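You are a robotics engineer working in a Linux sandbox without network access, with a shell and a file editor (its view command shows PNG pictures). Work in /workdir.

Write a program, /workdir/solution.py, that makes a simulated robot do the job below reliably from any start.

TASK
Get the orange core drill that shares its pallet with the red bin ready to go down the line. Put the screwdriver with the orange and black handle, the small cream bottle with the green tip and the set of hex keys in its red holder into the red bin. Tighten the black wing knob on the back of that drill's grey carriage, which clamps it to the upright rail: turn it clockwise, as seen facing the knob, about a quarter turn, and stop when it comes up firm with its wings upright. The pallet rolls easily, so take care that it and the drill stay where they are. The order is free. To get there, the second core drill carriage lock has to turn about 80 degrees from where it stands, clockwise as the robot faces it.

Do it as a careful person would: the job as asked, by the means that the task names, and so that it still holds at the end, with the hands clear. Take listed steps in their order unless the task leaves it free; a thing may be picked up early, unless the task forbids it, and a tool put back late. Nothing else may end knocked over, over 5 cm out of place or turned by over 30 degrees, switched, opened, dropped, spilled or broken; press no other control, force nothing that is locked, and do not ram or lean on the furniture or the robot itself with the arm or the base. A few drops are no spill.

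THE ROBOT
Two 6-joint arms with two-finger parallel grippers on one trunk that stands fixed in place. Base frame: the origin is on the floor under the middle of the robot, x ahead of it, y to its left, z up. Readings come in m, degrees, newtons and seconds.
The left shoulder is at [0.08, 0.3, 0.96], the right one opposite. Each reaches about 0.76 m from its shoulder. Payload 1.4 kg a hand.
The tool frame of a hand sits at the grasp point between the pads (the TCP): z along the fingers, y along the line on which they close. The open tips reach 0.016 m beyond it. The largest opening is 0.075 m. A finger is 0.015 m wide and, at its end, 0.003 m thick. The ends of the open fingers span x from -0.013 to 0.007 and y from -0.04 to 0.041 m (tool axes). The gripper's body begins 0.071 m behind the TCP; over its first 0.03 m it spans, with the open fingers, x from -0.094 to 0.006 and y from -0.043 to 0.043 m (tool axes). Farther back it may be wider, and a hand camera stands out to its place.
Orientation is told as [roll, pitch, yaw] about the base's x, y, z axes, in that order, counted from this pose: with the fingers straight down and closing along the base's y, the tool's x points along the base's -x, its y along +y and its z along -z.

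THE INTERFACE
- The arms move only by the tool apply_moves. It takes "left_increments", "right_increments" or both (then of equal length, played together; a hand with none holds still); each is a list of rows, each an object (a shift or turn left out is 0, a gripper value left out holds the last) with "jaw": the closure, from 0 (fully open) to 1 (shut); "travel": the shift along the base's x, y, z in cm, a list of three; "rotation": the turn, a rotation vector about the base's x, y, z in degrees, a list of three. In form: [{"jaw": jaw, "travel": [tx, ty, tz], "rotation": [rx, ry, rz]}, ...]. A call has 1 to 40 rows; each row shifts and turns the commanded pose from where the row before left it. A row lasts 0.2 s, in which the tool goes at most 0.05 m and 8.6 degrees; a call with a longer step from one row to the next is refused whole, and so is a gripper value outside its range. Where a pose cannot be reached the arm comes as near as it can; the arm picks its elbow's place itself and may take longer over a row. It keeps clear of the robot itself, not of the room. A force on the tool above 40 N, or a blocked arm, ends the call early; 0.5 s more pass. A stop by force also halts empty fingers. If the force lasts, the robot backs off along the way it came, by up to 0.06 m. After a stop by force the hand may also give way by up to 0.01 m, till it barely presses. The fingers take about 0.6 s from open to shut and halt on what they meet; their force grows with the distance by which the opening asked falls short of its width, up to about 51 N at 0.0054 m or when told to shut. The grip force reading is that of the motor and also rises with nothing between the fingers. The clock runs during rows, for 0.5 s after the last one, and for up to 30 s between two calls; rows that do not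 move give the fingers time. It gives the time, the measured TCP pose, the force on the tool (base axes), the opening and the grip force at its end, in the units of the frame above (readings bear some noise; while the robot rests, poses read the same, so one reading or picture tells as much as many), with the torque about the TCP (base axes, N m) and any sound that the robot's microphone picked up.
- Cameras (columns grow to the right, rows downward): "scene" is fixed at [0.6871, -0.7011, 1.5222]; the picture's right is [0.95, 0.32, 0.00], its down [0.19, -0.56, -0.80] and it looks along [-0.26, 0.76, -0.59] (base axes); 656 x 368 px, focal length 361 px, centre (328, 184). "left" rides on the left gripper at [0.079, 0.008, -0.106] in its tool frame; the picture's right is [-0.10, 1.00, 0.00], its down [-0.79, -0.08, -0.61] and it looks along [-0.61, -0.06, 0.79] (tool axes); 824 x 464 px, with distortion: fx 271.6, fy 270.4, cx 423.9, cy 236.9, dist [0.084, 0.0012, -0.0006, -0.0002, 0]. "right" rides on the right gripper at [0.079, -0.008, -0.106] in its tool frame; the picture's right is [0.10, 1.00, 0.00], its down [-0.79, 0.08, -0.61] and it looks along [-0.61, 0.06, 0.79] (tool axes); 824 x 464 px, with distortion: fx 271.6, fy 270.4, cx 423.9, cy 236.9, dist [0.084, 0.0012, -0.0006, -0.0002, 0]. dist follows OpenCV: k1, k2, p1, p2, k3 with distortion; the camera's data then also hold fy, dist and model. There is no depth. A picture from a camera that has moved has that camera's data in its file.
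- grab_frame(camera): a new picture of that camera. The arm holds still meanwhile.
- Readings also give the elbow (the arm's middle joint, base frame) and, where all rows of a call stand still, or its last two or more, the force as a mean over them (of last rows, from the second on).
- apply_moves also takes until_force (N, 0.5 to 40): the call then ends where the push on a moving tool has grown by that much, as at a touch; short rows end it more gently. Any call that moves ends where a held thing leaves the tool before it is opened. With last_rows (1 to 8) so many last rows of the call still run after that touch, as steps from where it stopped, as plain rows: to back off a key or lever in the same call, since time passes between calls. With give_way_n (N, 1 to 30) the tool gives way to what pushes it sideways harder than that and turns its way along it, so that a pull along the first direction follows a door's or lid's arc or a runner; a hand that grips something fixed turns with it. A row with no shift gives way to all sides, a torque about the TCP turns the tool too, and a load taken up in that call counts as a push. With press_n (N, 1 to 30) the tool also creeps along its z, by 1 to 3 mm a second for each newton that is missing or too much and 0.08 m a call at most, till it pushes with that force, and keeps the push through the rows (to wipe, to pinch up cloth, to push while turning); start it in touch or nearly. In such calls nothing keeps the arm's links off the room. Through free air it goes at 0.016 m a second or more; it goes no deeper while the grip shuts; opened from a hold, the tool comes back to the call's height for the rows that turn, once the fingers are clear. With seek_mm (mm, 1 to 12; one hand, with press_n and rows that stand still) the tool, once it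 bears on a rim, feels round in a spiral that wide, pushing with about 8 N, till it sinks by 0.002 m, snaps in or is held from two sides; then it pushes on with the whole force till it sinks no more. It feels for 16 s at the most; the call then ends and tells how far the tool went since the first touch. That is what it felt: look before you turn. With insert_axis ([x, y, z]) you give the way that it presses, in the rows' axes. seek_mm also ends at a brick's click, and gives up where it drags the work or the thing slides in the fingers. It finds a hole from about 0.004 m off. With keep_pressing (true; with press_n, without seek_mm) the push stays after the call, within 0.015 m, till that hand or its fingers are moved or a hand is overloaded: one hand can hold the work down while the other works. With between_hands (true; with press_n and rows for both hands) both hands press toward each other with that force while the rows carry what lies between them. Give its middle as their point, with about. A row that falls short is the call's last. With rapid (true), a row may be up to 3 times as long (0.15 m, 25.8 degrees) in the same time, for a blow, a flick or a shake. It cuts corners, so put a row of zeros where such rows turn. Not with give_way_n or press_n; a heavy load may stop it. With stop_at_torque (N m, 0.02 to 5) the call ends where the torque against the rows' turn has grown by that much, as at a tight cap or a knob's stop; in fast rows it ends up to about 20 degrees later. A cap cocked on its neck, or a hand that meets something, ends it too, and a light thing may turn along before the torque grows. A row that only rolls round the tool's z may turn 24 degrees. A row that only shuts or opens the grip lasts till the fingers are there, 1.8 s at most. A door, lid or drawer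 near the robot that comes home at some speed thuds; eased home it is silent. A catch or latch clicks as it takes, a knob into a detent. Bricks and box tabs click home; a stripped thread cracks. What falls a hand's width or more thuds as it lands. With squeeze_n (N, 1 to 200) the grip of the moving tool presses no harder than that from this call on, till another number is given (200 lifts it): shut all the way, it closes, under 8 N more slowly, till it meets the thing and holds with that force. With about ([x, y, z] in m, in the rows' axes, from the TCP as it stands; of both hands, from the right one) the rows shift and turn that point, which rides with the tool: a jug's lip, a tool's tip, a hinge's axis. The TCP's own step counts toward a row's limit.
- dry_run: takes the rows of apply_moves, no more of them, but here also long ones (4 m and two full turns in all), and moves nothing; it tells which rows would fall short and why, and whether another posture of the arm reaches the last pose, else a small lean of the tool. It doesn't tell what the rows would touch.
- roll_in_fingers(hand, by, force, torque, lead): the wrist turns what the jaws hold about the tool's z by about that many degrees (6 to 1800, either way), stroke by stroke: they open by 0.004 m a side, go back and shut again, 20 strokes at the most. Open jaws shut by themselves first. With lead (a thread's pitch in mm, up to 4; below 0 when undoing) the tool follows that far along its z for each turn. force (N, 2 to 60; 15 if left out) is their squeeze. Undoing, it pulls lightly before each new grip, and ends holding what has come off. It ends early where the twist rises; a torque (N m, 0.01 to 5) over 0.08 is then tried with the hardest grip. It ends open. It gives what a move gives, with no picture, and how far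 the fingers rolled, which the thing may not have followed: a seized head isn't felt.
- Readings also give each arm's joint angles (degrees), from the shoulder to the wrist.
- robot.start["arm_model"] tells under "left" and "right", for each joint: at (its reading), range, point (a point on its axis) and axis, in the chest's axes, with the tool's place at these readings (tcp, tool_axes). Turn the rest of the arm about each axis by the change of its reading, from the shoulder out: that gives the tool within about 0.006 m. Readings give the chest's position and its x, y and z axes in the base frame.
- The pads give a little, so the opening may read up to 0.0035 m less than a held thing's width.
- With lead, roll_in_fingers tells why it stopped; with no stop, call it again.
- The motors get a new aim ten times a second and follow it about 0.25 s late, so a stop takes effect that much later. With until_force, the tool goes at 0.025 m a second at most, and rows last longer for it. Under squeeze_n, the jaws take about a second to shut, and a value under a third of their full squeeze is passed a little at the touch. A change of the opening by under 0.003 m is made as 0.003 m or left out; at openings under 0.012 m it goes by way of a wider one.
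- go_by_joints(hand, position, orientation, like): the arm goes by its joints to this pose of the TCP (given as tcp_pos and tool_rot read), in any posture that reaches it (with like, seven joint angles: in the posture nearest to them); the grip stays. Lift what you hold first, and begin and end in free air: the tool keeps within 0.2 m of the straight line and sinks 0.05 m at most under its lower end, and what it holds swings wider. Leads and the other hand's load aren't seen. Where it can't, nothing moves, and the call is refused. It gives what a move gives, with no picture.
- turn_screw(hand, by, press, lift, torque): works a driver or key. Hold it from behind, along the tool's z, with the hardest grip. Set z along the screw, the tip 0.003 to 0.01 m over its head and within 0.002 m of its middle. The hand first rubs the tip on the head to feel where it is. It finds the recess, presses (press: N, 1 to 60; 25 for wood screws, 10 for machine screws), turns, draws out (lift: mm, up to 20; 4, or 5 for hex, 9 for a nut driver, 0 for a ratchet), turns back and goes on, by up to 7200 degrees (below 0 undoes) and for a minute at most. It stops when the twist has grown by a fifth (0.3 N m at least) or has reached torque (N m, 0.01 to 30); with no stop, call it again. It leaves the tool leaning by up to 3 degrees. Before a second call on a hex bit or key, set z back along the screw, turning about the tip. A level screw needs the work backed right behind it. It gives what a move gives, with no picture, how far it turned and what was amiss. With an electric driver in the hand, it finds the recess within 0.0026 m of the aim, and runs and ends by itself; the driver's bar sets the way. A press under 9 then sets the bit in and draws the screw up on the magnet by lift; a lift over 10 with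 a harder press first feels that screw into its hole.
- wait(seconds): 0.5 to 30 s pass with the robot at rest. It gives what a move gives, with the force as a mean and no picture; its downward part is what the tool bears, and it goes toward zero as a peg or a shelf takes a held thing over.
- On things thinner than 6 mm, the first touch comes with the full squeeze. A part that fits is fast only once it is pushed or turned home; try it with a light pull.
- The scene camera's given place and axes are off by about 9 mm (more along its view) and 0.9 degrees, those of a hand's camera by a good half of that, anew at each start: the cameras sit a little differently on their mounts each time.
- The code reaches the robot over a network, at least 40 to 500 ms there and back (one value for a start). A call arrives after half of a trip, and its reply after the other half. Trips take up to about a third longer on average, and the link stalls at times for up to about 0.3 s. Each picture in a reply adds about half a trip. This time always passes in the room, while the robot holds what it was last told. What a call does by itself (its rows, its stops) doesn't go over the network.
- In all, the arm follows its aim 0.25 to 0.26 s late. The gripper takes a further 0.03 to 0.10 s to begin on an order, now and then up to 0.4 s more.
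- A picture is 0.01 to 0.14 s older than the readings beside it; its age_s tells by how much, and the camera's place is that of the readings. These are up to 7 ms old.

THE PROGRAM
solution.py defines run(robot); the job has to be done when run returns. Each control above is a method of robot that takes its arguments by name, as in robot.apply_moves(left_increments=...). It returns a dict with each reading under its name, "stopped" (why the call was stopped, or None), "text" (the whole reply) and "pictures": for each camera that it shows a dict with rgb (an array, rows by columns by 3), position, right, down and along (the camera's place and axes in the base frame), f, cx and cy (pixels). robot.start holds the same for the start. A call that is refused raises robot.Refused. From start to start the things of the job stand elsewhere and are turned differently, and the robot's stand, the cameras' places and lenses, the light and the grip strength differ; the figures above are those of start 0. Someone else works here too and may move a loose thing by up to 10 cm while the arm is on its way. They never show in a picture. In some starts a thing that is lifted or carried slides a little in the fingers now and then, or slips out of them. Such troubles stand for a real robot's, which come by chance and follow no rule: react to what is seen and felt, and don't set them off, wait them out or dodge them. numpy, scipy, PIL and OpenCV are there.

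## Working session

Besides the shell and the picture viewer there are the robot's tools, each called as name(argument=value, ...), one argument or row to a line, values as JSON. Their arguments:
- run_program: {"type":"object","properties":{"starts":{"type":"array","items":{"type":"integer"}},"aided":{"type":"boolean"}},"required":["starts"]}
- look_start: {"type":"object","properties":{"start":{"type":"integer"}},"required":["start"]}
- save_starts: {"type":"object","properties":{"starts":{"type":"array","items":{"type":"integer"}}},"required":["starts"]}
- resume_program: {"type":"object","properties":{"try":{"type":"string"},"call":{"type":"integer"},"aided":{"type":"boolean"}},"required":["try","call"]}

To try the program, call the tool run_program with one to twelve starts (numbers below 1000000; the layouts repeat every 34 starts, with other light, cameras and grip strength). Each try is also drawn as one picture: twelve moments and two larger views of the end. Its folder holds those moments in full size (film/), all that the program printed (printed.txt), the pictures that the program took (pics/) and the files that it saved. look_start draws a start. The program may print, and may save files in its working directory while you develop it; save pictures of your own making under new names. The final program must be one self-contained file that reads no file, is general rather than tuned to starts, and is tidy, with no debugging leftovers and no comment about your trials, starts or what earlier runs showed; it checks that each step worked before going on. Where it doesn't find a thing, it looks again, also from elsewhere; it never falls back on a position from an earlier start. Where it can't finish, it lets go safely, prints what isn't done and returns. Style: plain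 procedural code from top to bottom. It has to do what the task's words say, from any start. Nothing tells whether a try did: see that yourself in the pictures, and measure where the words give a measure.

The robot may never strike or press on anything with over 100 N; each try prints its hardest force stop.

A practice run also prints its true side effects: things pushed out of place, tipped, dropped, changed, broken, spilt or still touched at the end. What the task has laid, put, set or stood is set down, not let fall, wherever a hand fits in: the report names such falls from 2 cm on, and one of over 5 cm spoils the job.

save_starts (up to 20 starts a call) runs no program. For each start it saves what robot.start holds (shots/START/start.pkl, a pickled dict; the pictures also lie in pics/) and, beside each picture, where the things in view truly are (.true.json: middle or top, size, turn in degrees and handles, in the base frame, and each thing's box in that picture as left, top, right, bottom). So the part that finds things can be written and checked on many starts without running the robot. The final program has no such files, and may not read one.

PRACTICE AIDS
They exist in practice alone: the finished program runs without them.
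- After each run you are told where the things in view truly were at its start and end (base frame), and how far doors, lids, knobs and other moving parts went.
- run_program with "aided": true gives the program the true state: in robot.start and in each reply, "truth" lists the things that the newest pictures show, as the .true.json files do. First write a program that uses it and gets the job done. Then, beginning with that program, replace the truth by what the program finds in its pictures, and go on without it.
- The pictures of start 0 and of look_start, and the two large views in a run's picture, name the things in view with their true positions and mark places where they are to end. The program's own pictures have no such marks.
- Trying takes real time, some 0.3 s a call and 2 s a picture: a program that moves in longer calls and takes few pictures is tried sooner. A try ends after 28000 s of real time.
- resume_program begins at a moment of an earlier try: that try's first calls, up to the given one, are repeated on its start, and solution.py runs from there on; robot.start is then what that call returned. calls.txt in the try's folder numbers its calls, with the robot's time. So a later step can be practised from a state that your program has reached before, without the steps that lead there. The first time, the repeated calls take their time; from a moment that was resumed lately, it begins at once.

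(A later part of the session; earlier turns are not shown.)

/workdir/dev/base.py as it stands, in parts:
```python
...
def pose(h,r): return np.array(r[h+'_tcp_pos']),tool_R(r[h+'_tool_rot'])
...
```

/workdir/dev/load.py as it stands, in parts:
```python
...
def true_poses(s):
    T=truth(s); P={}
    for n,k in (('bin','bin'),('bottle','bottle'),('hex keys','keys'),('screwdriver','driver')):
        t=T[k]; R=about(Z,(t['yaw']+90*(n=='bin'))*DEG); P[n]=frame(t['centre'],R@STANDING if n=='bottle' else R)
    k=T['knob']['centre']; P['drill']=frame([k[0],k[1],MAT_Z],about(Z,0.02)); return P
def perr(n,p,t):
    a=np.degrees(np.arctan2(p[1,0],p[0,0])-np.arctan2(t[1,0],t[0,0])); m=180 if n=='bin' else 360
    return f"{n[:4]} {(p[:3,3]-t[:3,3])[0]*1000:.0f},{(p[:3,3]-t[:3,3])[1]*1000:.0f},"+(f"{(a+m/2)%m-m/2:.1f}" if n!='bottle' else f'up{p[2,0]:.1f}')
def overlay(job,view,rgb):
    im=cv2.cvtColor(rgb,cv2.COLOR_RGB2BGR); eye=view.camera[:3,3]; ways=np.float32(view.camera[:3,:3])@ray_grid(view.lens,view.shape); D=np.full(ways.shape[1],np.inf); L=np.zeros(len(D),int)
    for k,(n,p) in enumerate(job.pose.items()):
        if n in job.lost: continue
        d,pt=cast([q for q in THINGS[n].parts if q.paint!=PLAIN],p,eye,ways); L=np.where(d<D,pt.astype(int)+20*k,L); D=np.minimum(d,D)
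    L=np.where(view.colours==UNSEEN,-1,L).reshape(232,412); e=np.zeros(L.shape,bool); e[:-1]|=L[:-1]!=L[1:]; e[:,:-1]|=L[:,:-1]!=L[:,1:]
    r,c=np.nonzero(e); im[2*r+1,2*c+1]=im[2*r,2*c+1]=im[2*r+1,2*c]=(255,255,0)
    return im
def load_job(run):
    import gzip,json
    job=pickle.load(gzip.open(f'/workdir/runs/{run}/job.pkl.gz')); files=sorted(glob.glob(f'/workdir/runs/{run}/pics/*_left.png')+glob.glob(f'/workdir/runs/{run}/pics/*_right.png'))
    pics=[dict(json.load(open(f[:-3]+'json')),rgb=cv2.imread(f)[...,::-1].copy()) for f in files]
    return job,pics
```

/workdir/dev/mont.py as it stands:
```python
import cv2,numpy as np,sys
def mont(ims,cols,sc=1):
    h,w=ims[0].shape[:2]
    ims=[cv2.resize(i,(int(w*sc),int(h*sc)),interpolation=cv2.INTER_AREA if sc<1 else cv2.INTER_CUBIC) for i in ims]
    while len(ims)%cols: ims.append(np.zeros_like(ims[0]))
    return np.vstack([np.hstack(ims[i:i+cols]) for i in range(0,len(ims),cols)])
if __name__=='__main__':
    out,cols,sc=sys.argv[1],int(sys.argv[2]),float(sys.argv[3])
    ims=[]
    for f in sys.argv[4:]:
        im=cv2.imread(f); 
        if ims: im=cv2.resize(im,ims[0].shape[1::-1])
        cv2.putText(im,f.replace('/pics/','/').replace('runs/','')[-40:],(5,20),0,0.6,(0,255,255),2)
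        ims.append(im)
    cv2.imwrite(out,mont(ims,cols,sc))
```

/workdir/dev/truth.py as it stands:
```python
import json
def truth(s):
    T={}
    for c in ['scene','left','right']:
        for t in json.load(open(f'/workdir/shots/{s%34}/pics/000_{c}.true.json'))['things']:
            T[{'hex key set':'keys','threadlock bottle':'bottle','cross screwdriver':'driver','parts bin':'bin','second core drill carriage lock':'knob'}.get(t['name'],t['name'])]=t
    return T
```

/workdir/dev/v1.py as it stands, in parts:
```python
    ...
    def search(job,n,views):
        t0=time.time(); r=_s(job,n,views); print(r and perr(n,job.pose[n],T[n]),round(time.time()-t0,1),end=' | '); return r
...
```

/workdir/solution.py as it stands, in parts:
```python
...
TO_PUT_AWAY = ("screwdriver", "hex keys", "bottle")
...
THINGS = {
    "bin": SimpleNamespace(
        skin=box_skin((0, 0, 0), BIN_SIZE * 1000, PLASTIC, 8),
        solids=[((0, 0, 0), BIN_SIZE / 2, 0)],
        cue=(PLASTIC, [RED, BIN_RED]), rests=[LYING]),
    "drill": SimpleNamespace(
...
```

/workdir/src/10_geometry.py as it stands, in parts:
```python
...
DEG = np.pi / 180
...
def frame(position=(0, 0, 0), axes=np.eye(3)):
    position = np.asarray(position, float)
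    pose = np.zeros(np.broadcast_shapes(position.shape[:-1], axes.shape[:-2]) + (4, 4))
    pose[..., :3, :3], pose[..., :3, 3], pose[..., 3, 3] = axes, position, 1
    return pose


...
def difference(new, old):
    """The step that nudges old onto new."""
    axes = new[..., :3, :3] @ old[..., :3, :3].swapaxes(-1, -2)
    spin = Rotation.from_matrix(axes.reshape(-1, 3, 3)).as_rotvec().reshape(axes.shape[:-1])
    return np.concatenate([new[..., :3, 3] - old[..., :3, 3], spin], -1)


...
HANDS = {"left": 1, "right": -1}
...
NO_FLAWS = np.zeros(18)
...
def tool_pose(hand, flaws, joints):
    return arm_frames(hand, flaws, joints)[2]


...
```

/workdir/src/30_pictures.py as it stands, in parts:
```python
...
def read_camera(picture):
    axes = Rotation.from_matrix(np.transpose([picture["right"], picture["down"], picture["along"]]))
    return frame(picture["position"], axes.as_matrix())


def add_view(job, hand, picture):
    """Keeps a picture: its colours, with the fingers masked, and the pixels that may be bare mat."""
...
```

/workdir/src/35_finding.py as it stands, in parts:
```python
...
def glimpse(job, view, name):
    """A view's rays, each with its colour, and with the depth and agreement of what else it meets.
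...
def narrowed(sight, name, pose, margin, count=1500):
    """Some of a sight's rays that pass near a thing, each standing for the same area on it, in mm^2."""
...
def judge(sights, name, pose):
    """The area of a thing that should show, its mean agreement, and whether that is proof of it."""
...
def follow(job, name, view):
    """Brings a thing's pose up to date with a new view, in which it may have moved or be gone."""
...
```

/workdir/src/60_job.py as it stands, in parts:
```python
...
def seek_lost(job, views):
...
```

View /workdir/out/v12.png

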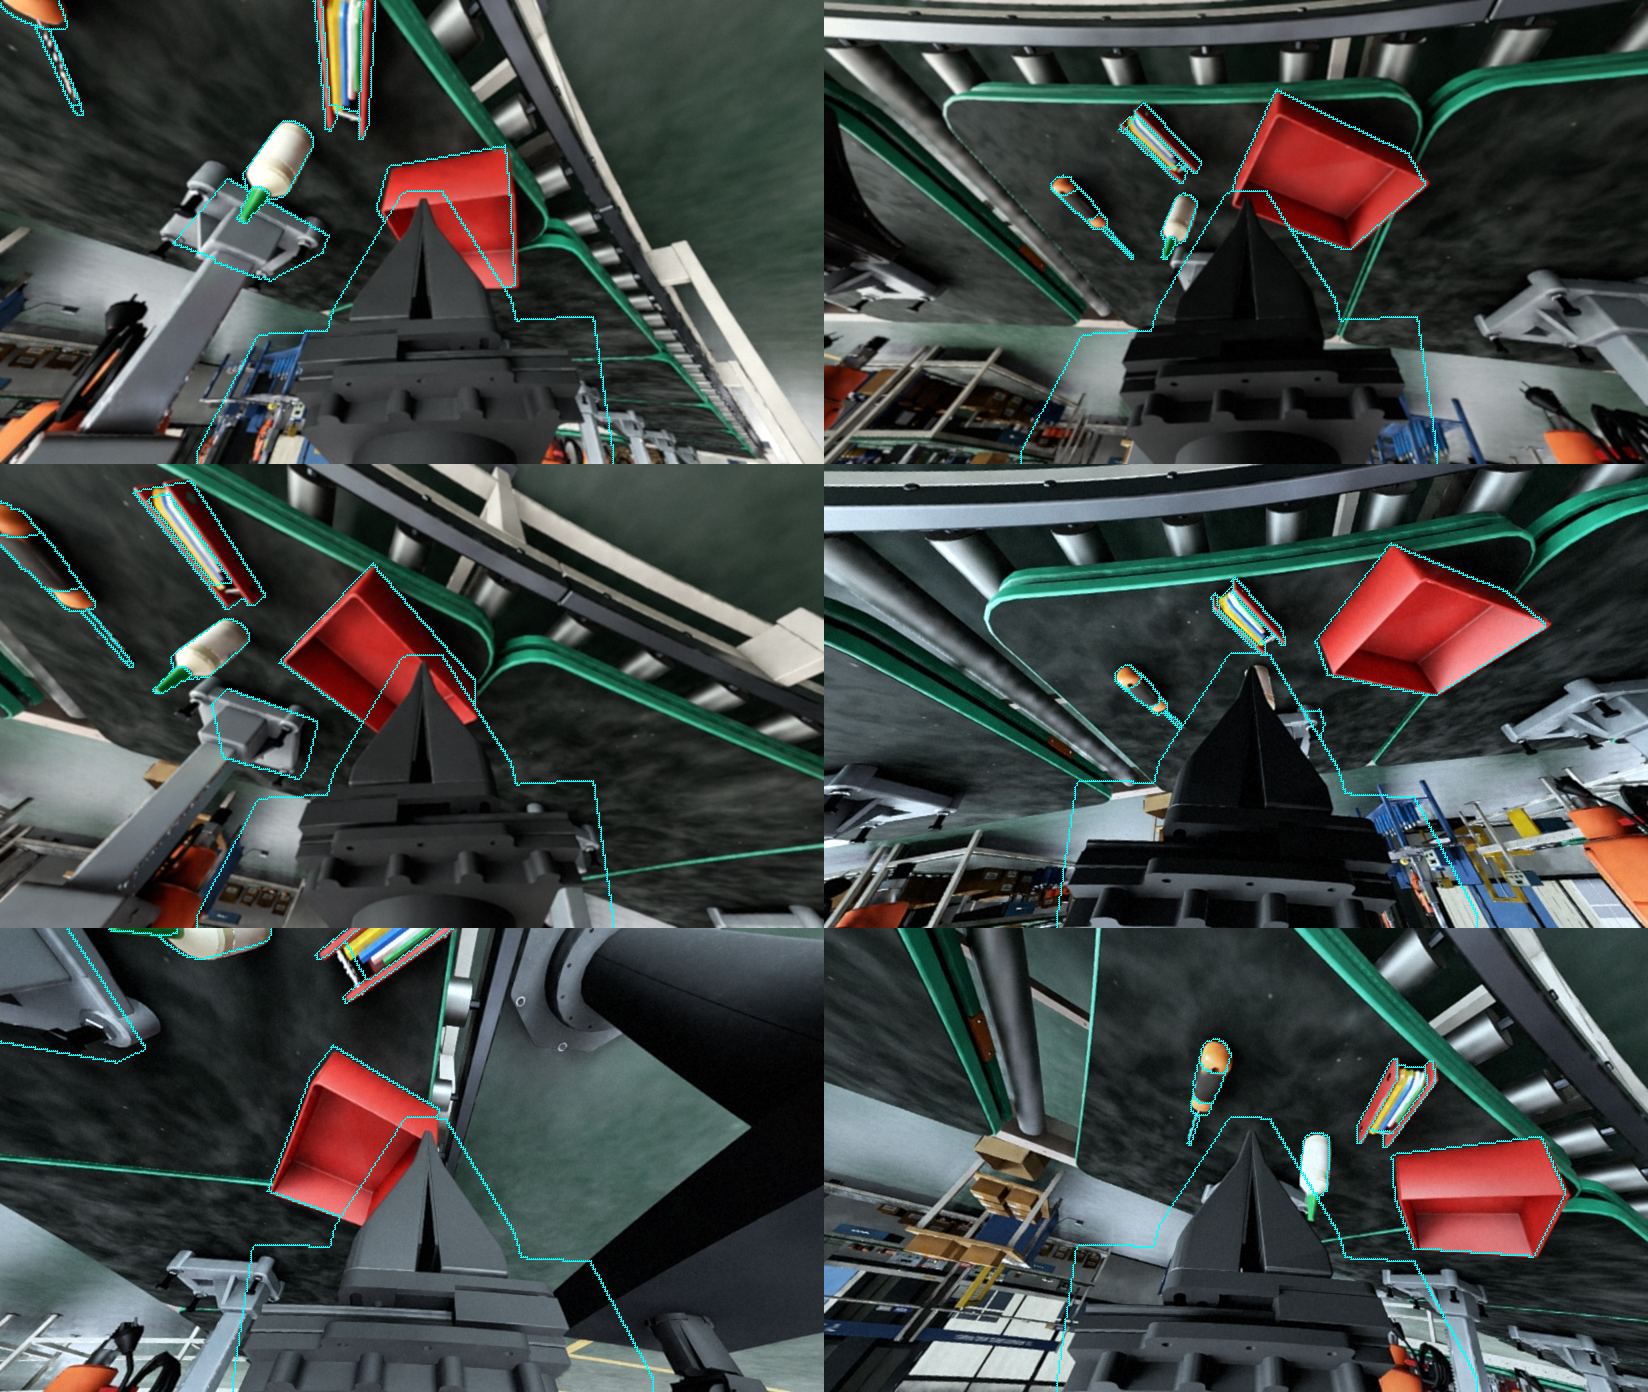

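```bash
cd /workdir; ls runs/008_start2 | head -30; sed -n 92,104p runs/008_start2/calls.txt | cut -c1-700; tail -5 runs/008_start2/log.txt | cut -c1-250
```

```text
calls.txt
film
film.png
job.pkl.gz
log.txt
look016.jpg
look017.jpg
look018.jpg
look019.jpg
look020.jpg
look021.jpg
look022.jpg
look023.jpg
look024.jpg
look025.jpg
look026.jpg
look027.jpg
look028.jpg
look029.jpg
look030.jpg
look031.jpg
look032.jpg
look033.jpg
look034.jpg
look035.jpg
look036.jpg
look037.jpg
look038.jpg
look039.jpg
look040.jpg
92 174.7 s apply_moves
93 175.8 s apply_moves
94 178.6 s apply_moves
95 179.9 s apply_moves
96 181.0 s apply_moves
97 183.9 s apply_moves
98 184.0 s grab_frame
99 191.1 s apply_moves
100 192.3 s apply_moves
101 196.4 s apply_moves
102 196.6 s grab_frame
103 199.0 s apply_moves
104 199.1 s grab_frame
[  326]   search screwdriver 1 True
[  326] look 52 left links 4 play 0.6: bin -9,-8,0 -0.3 | bott -4,-16,-0 | hex  -28,-46,-37 -10.9 | scre -9,-16,-10 7.2 | knob -10,-8,-1 1.0 
[  326] SETBACK call 177 <run_path>.Setback: the screwdriver is no longer where it was
[  329] PLAN none
[  334] END bin -9,-8,0 -0.3 | bott -4,-16,-0 | hex  -28,-46,-37 -10.9 | scre -9,-16,-10 7.2 | knob -10,-8,-1 1.0 real 1082 cpu 66 views 53
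```

```bash
cd /workdir; python dev/mont.py out/m.png 2 0.9 runs/008_start2/look030.jpg runs/008_start2/look031.jpg runs/008_start2/look033.jpg runs/008_start2/look035.jpg runs/008_start2/look036.jpg runs/008_start2/look037.jpg
```

```text
(no output)
```

View /workdir/out/m.png

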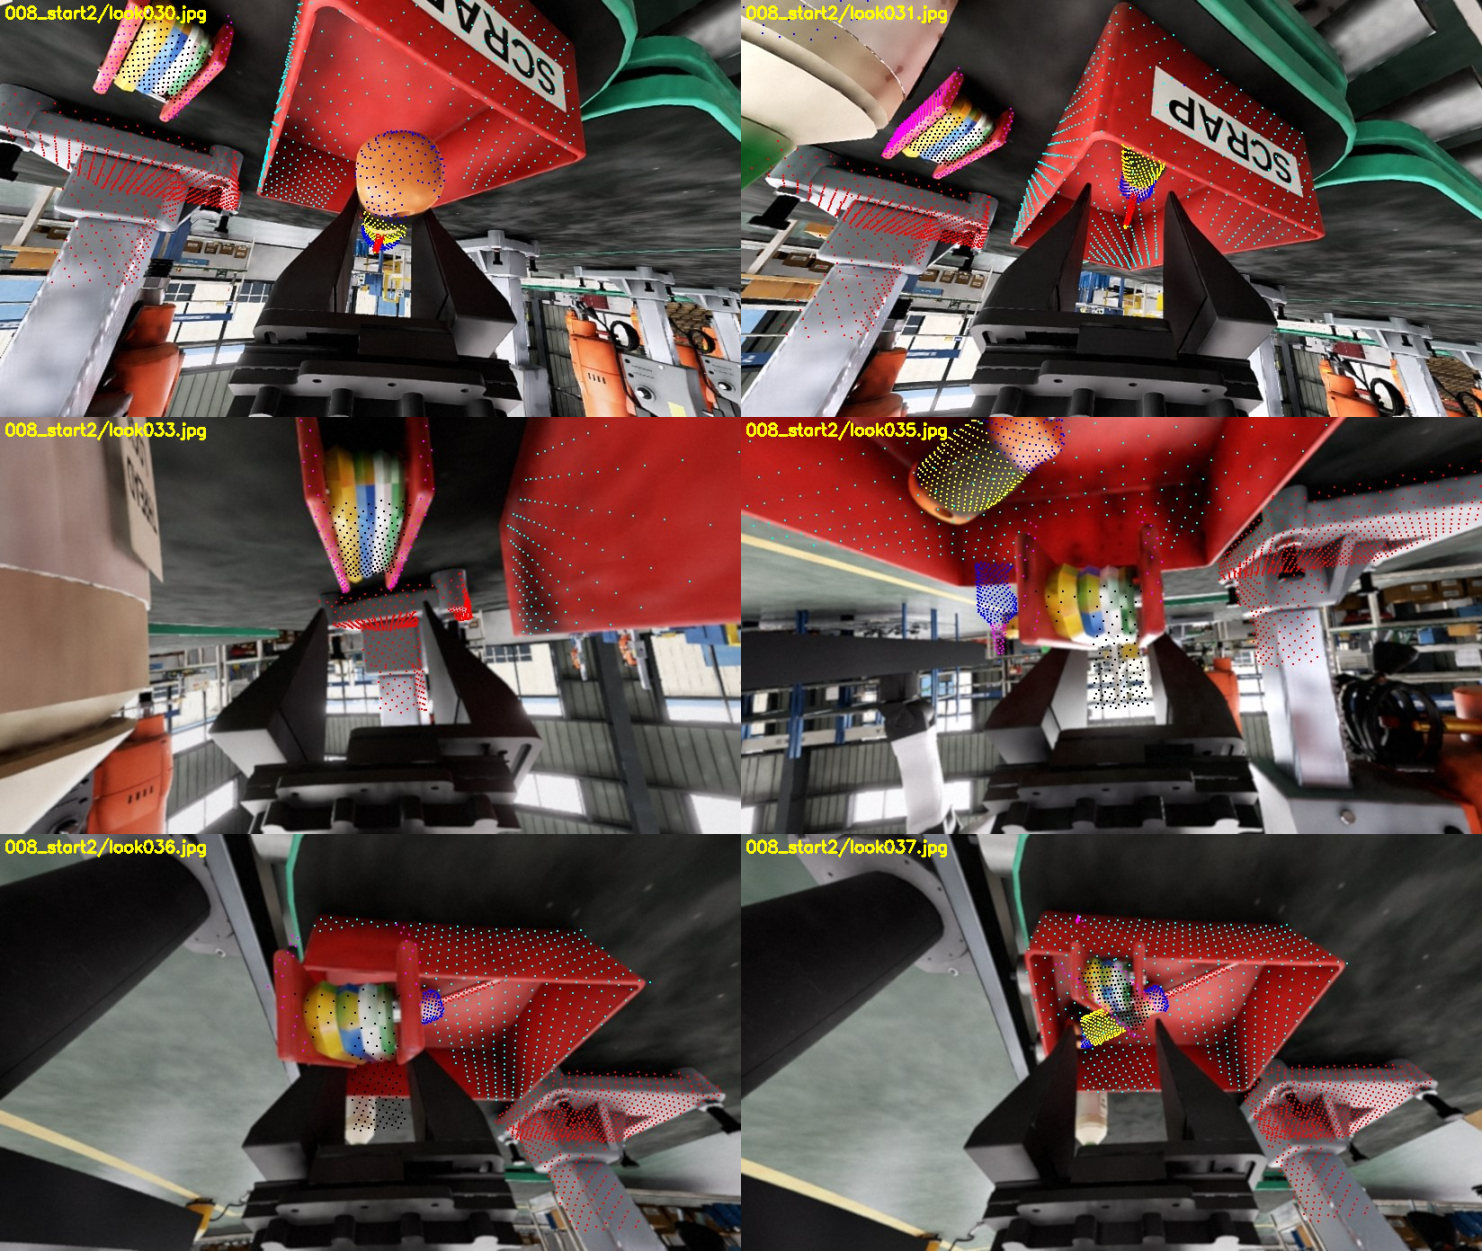

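```bash
cd /workdir; cat > dev/r8.py <<'E'
exec(open('/workdir/dev/load.py').read())
import re
def rebuild(s):
    old,pics=load_job(f'008_start{s}')
    job=SimpleNamespace(calibrated=True,views=[],pose={},lost=set(THINGS),held=None,fit=old.fit,flaws=old.flaws,mount=old.mount,opening={h:.075 for h in HANDS},joints={})
    op={h:0. for h in HANDS}; info={}; held=None; plan=None; touched=set()
    for l in open(f'runs/008_start{s}/log.txt'):
        m=re.search(r'PLAN call \d+ (\w+( keys)?)',l)
        if m: plan=m[1]
        m=re.search(r'jaw (\w+) (\d+) -> ([\d.]+)',l)
        if m:
            op[m[1]]=float(m[3])/1000
            if m[2]=='0' and plan: touched.add(plan)
        m=re.search(r'look (\d+) (\w+)',l)
        if m: info[int(m[1])]=(op[m[2]],set(touched),'grip' in l and plan)
    rgbs=[]
    for i,v in enumerate(old.views):
        p=min(pics,key=lambda p:norm(np.array(p['position'])-(tool_pose(v.hand,NO_FLAWS,v.joints)@old.mount[v.hand])[:3,3]))
        job.opening[v.hand]=info[i][0] if i in info else .075*(i<2)
        w=add_view(job,v.hand,p); w.camera=v.camera; rgbs.append(p['rgb'])
    return job,rgbs,info
if __name__=='__main__':
  for s in (0,2):
    job,rgbs,info=rebuild(s); T=true_poses(s); T['knob']=frame(truth(s)['knob']['centre'])
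    t=time.time(); seek_lost(job,job.views[:16]); print([perr(n,job.pose[n],T[n]) for n in job.pose],time.time()-t)
    P=dict(job.pose)
    for i in sorted(info):
        job.pose=dict(P); job.lost=set(info[i][1]); o=[]; t=time.time()
        for n in ('bin',*TO_PUT_AWAY[::-1]):
            if n in job.lost: continue
            vd=judge([narrowed(glimpse(job,job.views[i],n),n,P[n],.025,2500)],n,P[n])
            follow(job,n,job.views[i]); o.append((perr(n,job.pose[n],P[n]) if n not in job.lost else n+' LOST')+f' a{vd.area:.0f} g{vd.agreement:.2f}' if vd.area>300 else '')
        print(i,info[i][2] or '',' | '.join(o),f'{time.time()-t:.1f}s')
        cv2.imwrite(f'out/r8_{s}_{i}.jpg',overlay(job,job.views[i],rgbs[i]))
E
OMP_NUM_THREADS=1 python dev/r8.py
```

```text
['bin -3,7,0.8', 'dril -3,7,1.0', 'knob -3,7,2.1', 'bott -1,6,up1.0', 'hex  -1,5,0.1', 'scre 1,6,-0.1'] 9.864070177078247
16   |  |  | scre -1,0,-0.1 a399 g0.90 0.5s
17   |  |  | scre -1,-1,0.6 a787 g0.79 0.5s
18   |  |  | scre -1,-2,0.8 a564 g0.37 0.5s
19 screwdriver bin 1,1,0.2 a6262 g0.98 | bott 1,-2,up1.0 a3370 g0.74 |  0.6s
20 screwdriver bin 0,1,0.5 a7765 g0.96 | bott -1,0,up1.0 a3033 g0.77 |  0.6s
21  bin 0,1,0.5 a9265 g0.98 | bott -2,1,up1.0 a2987 g0.81 |  0.6s
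22  bin 1,1,-0.2 a10870 g0.99 | bott -0,-1,up1.0 a3066 g0.80 |  0.6s
23  bin 0,0,-0.0 a8939 g1.00 | bott 0,-1,up1.0 a2921 g0.81 | hex  -1,0,-0.1 a654 g0.66 0.8s
24  bin 0,0,0.5 a5125 g0.98 | bott -0,-1,up1.0 a2450 g0.80 | hex  -1,1,-0.6 a1990 g0.61 0.8s
25  bin 1,1,-0.0 a4800 g0.96 | bott 0,-2,up1.0 a1907 g0.56 | hex  -0,-1,-0.3 a1607 g0.71 0.8s
26 screwdriver bin 3,0,1.3 a19359 g0.86 | bott -1,-0,up1.0 a3773 g0.81 | hex  -0,0,-0.0 a4681 g0.76 0.8s
27 screwdriver bin 0,-0,-0.0 a26085 g0.81 | bott -1,-0,up1.0 a3677 g0.81 | hex  -0,0,-0.1 a3172 g0.67 0.8s
28  bin -0,-0,-0.1 a26118 g0.78 | bott -0,-2,up1.0 a3741 g0.81 | hex  -0,0,0.1 a3345 g0.61 0.8s
29   | bott -1,1,up1.0 a1731 g0.72 | hex  0,1,-0.7 a2049 g0.56 0.5s
30   | bott 1,-0,up1.0 a3139 g0.74 | hex  -1,-0,-0.6 a1306 g0.47 0.5s
31  bin 0,0,0.0 a6013 g0.98 | bott 1,1,up1.0 a2462 g0.89 | hex  0,0,0.4 a2926 g0.78 0.7s
32  bin -1,0,1.5 a12756 g0.99 | bott 1,1,up1.0 a3196 g0.89 | hex  0,1,-0.0 a1832 g0.76 0.8s
33  bin 0,1,-0.1 a10411 g0.98 | bott 2,1,up1.0 a2018 g0.89 | hex  1,1,-0.2 a1697 g0.69 0.7s
34  bin -2,1,-0.2 a9462 g0.95 | bott 0,2,up1.0 a830 g0.65 | hex  0,1,0.0 a967 g0.51 0.7s
35 hex keys bin -2,-0,0.4 a10493 g0.50 | bott 0,-0,up1.0 a2224 g0.85 0.5s
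36  bin -0,0,-0.3 a10825 g0.98 | bott -1,0,up1.0 a1944 g0.73 0.5s
37  bin 0,-0,0.0 a4074 g0.99 | bott 0,0,up1.0 a2318 g0.85 0.5s
38  bin 0,1,-0.0 a553 g0.78 | bott 1,1,up1.0 a2849 g0.82 0.5s
39   | bott 2,0,up1.0 a3274 g0.89 0.3s
40 hex keys bin -1,-1,-0.1 a21104 g0.54 |  0.3s
41 hex keys bin -1,-2,0.0 a23334 g0.55 |  0.3s
42  bin -0,-1,0.1 a23880 g0.69 |  0.3s
43  bin -1,1,0.5 a1481 g0.85 | bott -1,1,up1.0 a1882 g0.89 0.5s
44  bin -1,1,-0.0 a3582 g0.89 | bott 2,-1,up1.0 a3233 g0.78 0.5s
45  bin -0,2,1.0 a2944 g0.83 | bott 2,-1,up1.0 a2960 g0.40 0.5s
46 bottle bin -2,1,-1.3 a12685 g0.75 0.2s
47 bottle bin -0,-0,0.6 a12964 g0.63 0.3s
48  bin 0,0,-1.0 a13362 g0.77 0.3s
49  bin 1,-2,-0.6 a27172 g0.55 0.3s
50  bin 1,-1,-0.3 a28353 g0.52 0.2s
['bin -4,-2,0.3', 'dril -7,-1,0.8', 'knob -7,-1,1.9', 'bott -6,-1,up1.0', 'hex  -6,-2,0.4', 'scre -6,-2,0.1'] 10.270613670349121
16   |  |  | scre 1,-0,-0.1 a1195 g0.82 0.5s
17   |  |  | scre 1,1,-0.0 a1033 g0.80 0.5s
18   |  |  | scre 1,1,0.2 a836 g0.64 0.5s
19 screwdriver  |  |  0.1s
20   |  |  0.1s
21  bin -1,0,-0.4 a7182 g0.98 | bott -1,1,up1.0 a3186 g0.84 | hex  -0,-1,0.0 a1865 g0.89 0.8s
22  bin -0,1,-0.3 a2385 g0.98 | bott -0,2,up1.0 a1932 g0.85 | hex  -0,-0,-0.3 a2040 g0.90 0.7s
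23   | bott -1,3,up1.0 a454 g0.33 | hex  -0,-0,0.0 a494 g1.00 0.5s
24 screwdriver bin -2,2,0.4 a398 g0.13 |  | hex  -0,0,-0.0 a4226 g0.87 0.5s
25   |  | hex  -0,1,-0.8 a3413 g0.85 0.3s
26   |  | hex  -0,1,-0.1 a1564 g0.88 0.3s
27   |  | hex  -0,1,0.2 a1912 g0.88 0.3s
28   |  | hex  0,1,0.1 a1479 g0.87 0.3s
29   |  | hex  -1,1,0.0 a960 g0.74 0.3s
30 screwdriver bin -0,5,-0.6 a12362 g0.57 |  | hex  5,3,0.1 a2445 g0.18 0.6s
31  bin 6,7,0.3 a7955 g0.63 | bott 5,10,up1.0 a851 g0.91 | hex  8,9,-0.9 a2035 g-0.09 0.8s
32  bin -0,-0,-0.3 a1426 g0.98 |  | hex  2,0,0.0 a1079 g0.66 0.5s
33  bin 0,-1,-0.6 a904 g1.00 | bott 1,0,up1.0 a1051 g0.55 | hex  2,-2,0.2 a1178 g0.29 0.8s
34  bin 0,-1,-0.1 a1278 g0.88 | bott -0,-0,up1.0 a513 g0.42 | hex  107,-78,-11.6 a687 g-0.06 1.6s
35 hex keys bin -1,-3,-0.5 a10731 g0.83 | bott 18,-8,up1.0 a1569 g-0.11 0.5s
36 hex keys bin -4,-2,0.4 a19130 g0.73 | bott 2,0,up1.0 a895 g0.89 0.6s
37  bin -1,1,-0.3 a20948 g0.79 | bott 2,0,up1.0 a1239 g0.88 0.5s
38  bin 2,1,0.1 a19454 g0.77 | bott 2,2,up1.0 a3011 g0.75 0.6s
39  bin 2,1,-0.5 a16676 g0.98 | bott 0,3,up1.0 a2097 g0.74 0.5s
40  bin 0,3,-0.1 a17889 g0.72 |  0.3s
41  bin -1,1,-0.0 a24530 g0.83 | bott -0,0,up1.0 a1950 g0.95 0.5s
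42  bin 1,1,-0.1 a9114 g0.98 | bott 0,3,up1.0 a2285 g0.75 0.5s
43  bin 2,1,-0.1 a17637 g0.97 | bott 3,2,up1.0 a2339 g0.69 0.5s
44  bin 2,0,-0.4 a12639 g0.94 | bott 1,2,up1.0 a2502 g0.66 0.6s
45  bin -0,1,-0.1 a4547 g0.90 | bott 2,1,up1.0 a2534 g0.49 0.6s
46 bottle bin 2,3,-0.6 a17997 g0.25 1.4s
47 bottle bin 0,2,-0.0 a24011 g0.54 0.3s
48 bottle bin 1,3,0.3 a18550 g0.80 0.3s
49  bin 1,1,0.2 a17030 g0.67 0.3s
50  bin 2,1,0.1 a20551 g0.59 0.3s
51  bin -1,4,-0.2 a5059 g0.91 0.3s
52  bin -1,0,-0.1 a24929 g0.76 0.3s
```

```bash
cd /workdir; cat > dev/t.py <<'E'
exec(open('/workdir/dev/load.py').read())
for s in (2,0):
  old,pics=load_job(f'008_start{s}')
  for i,v in enumerate(old.views):
    cam=tool_pose(v.hand,NO_FLAWS,v.joints)@old.mount[v.hand]
    p=min(pics,key=lambda p:norm(np.array(p['position'])-cam[:3,3]))
    e=difference(cam,read_camera(p))
    if i>15: print(s,i,v.hand,v.joints/DEG,e[:3]*1000,len(v.links),v.play)
E
python dev/t.py | head -60
```

```text
2 16 right [ 4.55 53.58 59.33 58.43 15.54 67.57] [ 0.  0. -0.] 6 [ 0.05 -0.5   0.24  0.11 -0.58  0.63]
2 17 right [ 4.51 58.18 62.8  50.54 15.   66.37] [0. 0. 0.] 6 [-0.13 -0.25  0.01 -0.15 -0.29  0.59]
2 18 right [ 4.43 61.91 64.98 44.52 15.14 67.51] [-0. -0. -0.] 6 [ 0.46 -0.18 -0.08 -0.12 -0.45  0.04]
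2 19 right [ 7.86 56.57 54.81 68.46 16.74 97.24] [ 0.  0. -0.] 6 [-1.31  0.04 -0.35 -0.2  -0.27  0.09]
2 20 right [ 7.2  55.26 57.08 68.26 14.22 97.93] [ 0. -0. -0.] 6 [-1.1   0.69 -0.25 -0.77 -0.26  0.39]
2 21 right [  4.81  52.65  61.21  64.23 -18.84 -84.51] [0. 0. 0.] 6 [ 1.22  0.38  0.17  0.02  0.24 -0.48]
2 22 right [  4.4   55.96  66.95  54.66 -19.25 -82.91] [0. 0. 0.] 6 [ 1.48 -0.87 -0.15  0.28  0.02 -0.61]
2 23 right [  4.4   60.32  68.35  48.94 -18.93 -83.67] [ 0. -0.  0.] 6 [ 1.01 -0.54 -0.27 -0.    0.02 -0.38]
2 24 right [12.45 52.   64.32 45.97  8.46 27.47] [-0.  0.  0.] 6 [-1.28  0.85  0.46  0.13  0.33  0.21]
2 25 right [12.88 48.23 71.82 36.25 11.02 26.83] [ 0. -0. -0.] 6 [ 0.36  0.64  0.45  0.22 -0.05  0.16]
2 26 right [14.1  42.28 86.06 15.1  16.72 24.87] [-0.  0. -0.] 6 [-0.56  0.57  0.58  0.17 -0.1   0.23]
2 27 right [13.79 42.53 85.17 16.86 15.72 24.71] [0. 0. 0.] 6 [ 1.08 -0.11  0.2   0.09 -0.43 -0.11]
2 28 right [13.61 47.66 88.63  8.73 15.58 24.72] [0. 0. 0.] 6 [ 0.75 -0.35  0.31  0.18 -0.34  0.01]
2 29 right [13.9  53.21 89.35  2.17 15.9  25.1 ] [0. 0. 0.] 6 [-1.32 -0.34  0.05  0.25  0.63 -0.3 ]
2 30 right [45.69 68.35 37.48 37.7  12.05 19.73] [-0. -0.  0.] 0 [0. 0. 0. 0. 0. 0.]
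2 31 right [44.99 79.3  20.1  51.58 11.56 19.62] [-0. -0. -0.] 0 [0. 0. 0. 0. 0. 0.]
2 32 left [-31.08  62.36  55.2   15.31  -9.78  -6.09] [ 0. -0.  0.] 6 [ 0.38  1.23  1.02  0.38 -0.16  0.28]
2 33 left [-31.94  65.35  61.11   6.38 -12.27  -8.42] [0. 0. 0.] 1 [ 0.2   0.65  0.47  0.24 -0.09  0.09]
2 34 left [-31.62  71.57  58.94   1.33 -10.85  -6.92] [ 0. -0.  0.] 0 [0. 0. 0. 0. 0. 0.]
2 35 left [-9.61 69.35 34.11 66.07 46.74 76.88] [ 0. -0.  0.] 0 [0. 0. 0. 0. 0. 0.]
2 36 left [-17.32  47.3   73.07  53.93   8.97  63.48] [0. 0. 0.] 2 [ 1.57  0.28  0.55  0.29 -0.61 -0.35]
2 37 left [-18.42  47.97  69.15  56.41   4.36  62.72] [ 0. -0.  0.] 5 [-1.12  0.11  0.25  0.2   0.93 -0.17]
2 38 left [-47.01  37.51  82.31  36.6  -30.87 -48.42] [0. 0. 0.] 6 [-0.73  0.92 -0.41  0.05 -0.21 -0.79]
2 39 left [-37.35  39.36  79.6   26.04 -11.37 -14.72] [0. 0. 0.] 6 [-2.06  0.17  0.12  0.51 -0.4  -0.68]
2 40 left [-21.49  49.16  68.51  56.44 -11.62 -76.39] [ 0.  0. -0.] 6 [-1.29 -0.64 -0.63 -0.54  0.5   0.13]
2 41 left [-15.87  43.87  72.6   56.8    7.7   82.59] [ 0. -0. -0.] 4 [-1.32  0.22  0.19 -0.01  0.59  0.43]
2 42 left [-34.59  37.82  84.15  20.93   2.64   4.18] [-0.  0.  0.] 6 [ 0.75  0.26  0.11  0.17 -0.33 -0.57]
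2 43 left [-35.17  43.32  70.75  36.95  -2.48  -3.27] [ 0. -0.  0.] 6 [ 0.88  0.58 -0.15  0.04  0.45 -0.71]
2 44 left [-35.79  47.13  75.47  28.53  -2.75  -3.93] [ 0.  0. -0.] 6 [ 0.83  0.52 -0.28 -0.33 -0.35 -0.62]
2 45 left [-35.64  50.82  78.24  21.79  -2.25  -3.37] [ 0. -0.  0.] 6 [-1.    0.96  0.   -0.21 -0.11 -0.  ]
2 46 left [-20.11  14.47 113.49  23.49  -3.67  -5.08] [ 0.  0. -0.] 6 [-1.39 -1.09 -0.28  0.68  1.7  -0.06]
2 47 left [-16.76  34.97  82.45  34.36  -8.35 -13.37] [ 0. -0.  0.] 6 [-0.8  -0.52 -0.24  0.74  0.98 -1.14]
2 48 left [-20.25  52.32  52.86  45.99  -9.52 -14.94] [0. 0. 0.] 6 [-0.41 -0.06  0.17  0.69  0.31 -1.73]
2 49 left [-20.28  53.86  49.37  46.82  -6.76  -9.81] [-0.  0. -0.] 6 [-0.3   0.71  0.2   0.48  0.6  -1.6 ]
2 50 left [-27.03  54.73  59.5   50.55 -22.82 -27.25] [-0.  0.  0.] 6 [ 0.1  -0.12 -0.24 -0.08  1.19 -1.12]
2 51 left [ -4.11  62.33  42.53  70.89 -13.96 -81.73] [-0.  0.  0.] 6 [-1.37 -0.47 -0.43 -0.46  0.86 -0.18]
2 52 left [-15.1   54.87  51.71  76.3   10.51  77.79] [-0.  0. -0.] 4 [ 0.39 -0.13 -0.06  0.14  0.17 -0.62]
0 16 right [ 10.68  28.47 110.97   5.33  26.23  36.36] [0. 0. 0.] 6 [ 0.29 -0.32 -0.28  0.03 -0.34  0.27]
0 17 right [ 11.57  36.15 112.06  -2.94  27.1   37.21] [ 0. -0. -0.] 6 [-0.46 -0.45 -0.17  0.05 -0.31  0.43]
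0 18 right [ 12.01  43.07 112.11 -10.35  27.35  37.33] [-0.  0.  0.] 3 [ 0.51 -0.13  0.01  0.   -0.28  0.15]
0 19 right [41.71 65.53 42.76 43.8  33.99 50.55] [-0. -0.  0.] 6 [-1.24  0.14  0.38  0.56 -0.71 -0.31]
0 20 right [37.48 62.03 50.63 33.06 26.45 36.96] [-0.  0.  0.] 6 [ 0.9   0.85  0.68  0.46 -0.4  -0.2 ]
0 21 right [37.09 63.52 46.43 36.13 22.78 34.48] [-0.  0. -0.] 6 [ 1.16  0.67  0.51  0.34 -0.22 -0.03]
0 22 left [-27.44  63.96  42.53  48.3   -9.54 -19.84] [0. 0. 0.] 6 [-0.67  0.06  0.26  0.27 -0.04  0.5 ]
0 23 left [-27.71  64.16  42.71  48.87  -5.92 -13.45] [ 0. -0.  0.] 6 [-0.69  0.35  0.34  0.12 -0.05  0.05]
0 24 left [-27.35  67.06  47.7   40.37  -4.17  -9.55] [-0. -0.  0.] 6 [-0.52  0.17  0.1   0.15 -0.15  0.1 ]
0 25 left [-27.43  70.55  50.43  34.37  -5.01 -11.35] [ 0.  0. -0.] 6 [ 0.17  0.09 -0.1  -0.11 -0.27  0.22]
0 26 left [-16.88  36.83  92.49  25.38   1.94   3.25] [ 0.  0. -0.] 6 [-0.61 -0.27  0.3   0.39  0.28  0.16]
0 27 left [-10.78  51.99  64.04  45.09  13.67  32.02] [0. 0. 0.] 5 [-0.66  0.68 -0.23 -0.52 -0.4   0.33]
0 28 left [-10.24  55.88  54.86  50.14  13.26  31.32] [ 0. -0. -0.] 5 [-0.4   0.65  0.15 -0.23 -0.46 -0.04]
0 29 left [-33.08  66.47  38.03  72.02  39.87  86.65] [ 0.  0. -0.] 5 [ 1.01  0.72 -0.02 -0.58 -1.    0.24]
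0 30 left [-33.01  68.91  44.88  63.12  39.85  86.58] [-0.  0. -0.] 1 [ 0.2   0.21  0.09 -0.02 -0.09 -0.  ]
0 31 left [ -36.68   57.83   51.5    67.64   -3.55 -101.19] [0. 0. 0.] 6 [ 1.35  0.67  0.5  -0.09 -0.31 -0.18]
0 32 right [ 31.09  35.16  98.26  12.3  -13.43 -23.7 ] [0. 0. 0.] 6 [-0.18 -0.21  0.12  0.15  0.46 -0.  ]
0 33 right [ 30.76  40.71 101.83   3.64 -13.55 -23.79] [-0. -0.  0.] 6 [ 0.93 -0.02 -0.28 -0.16  0.03 -0.26]
0 34 right [ 30.9   47.08 101.52  -2.93 -13.87 -23.98] [-0. -0.  0.] 2 [-0.57 -0.09 -0.09 -0.04  0.26 -0.09]
0 35 right [ 35.5   48.93  75.05  25.82 -18.37 -31.41] [-0. -0.  0.] 6 [-0.96  0.57  0.24  0.    0.55  0.2 ]
0 36 right [ 37.27  54.21  58.4   44.53 -11.14 -31.21] [-0.  0.  0.] 6 [ 0.33  1.07  0.66  0.17  0.17 -0.33]
0 37 left [-30.43  59.22  50.04  71.2    3.96 -97.56] [ 0.  0. -0.] 6 [ 0.12  0.13 -0.27 -0.49  0.03  0.  ]
0 38 left [-28.96  61.97  56.72  62.06   3.98 -96.2 ] [ 0.  0. -0.] 6 [-0.77  0.19 -0.39 -0.56  0.45 -0.04]
```

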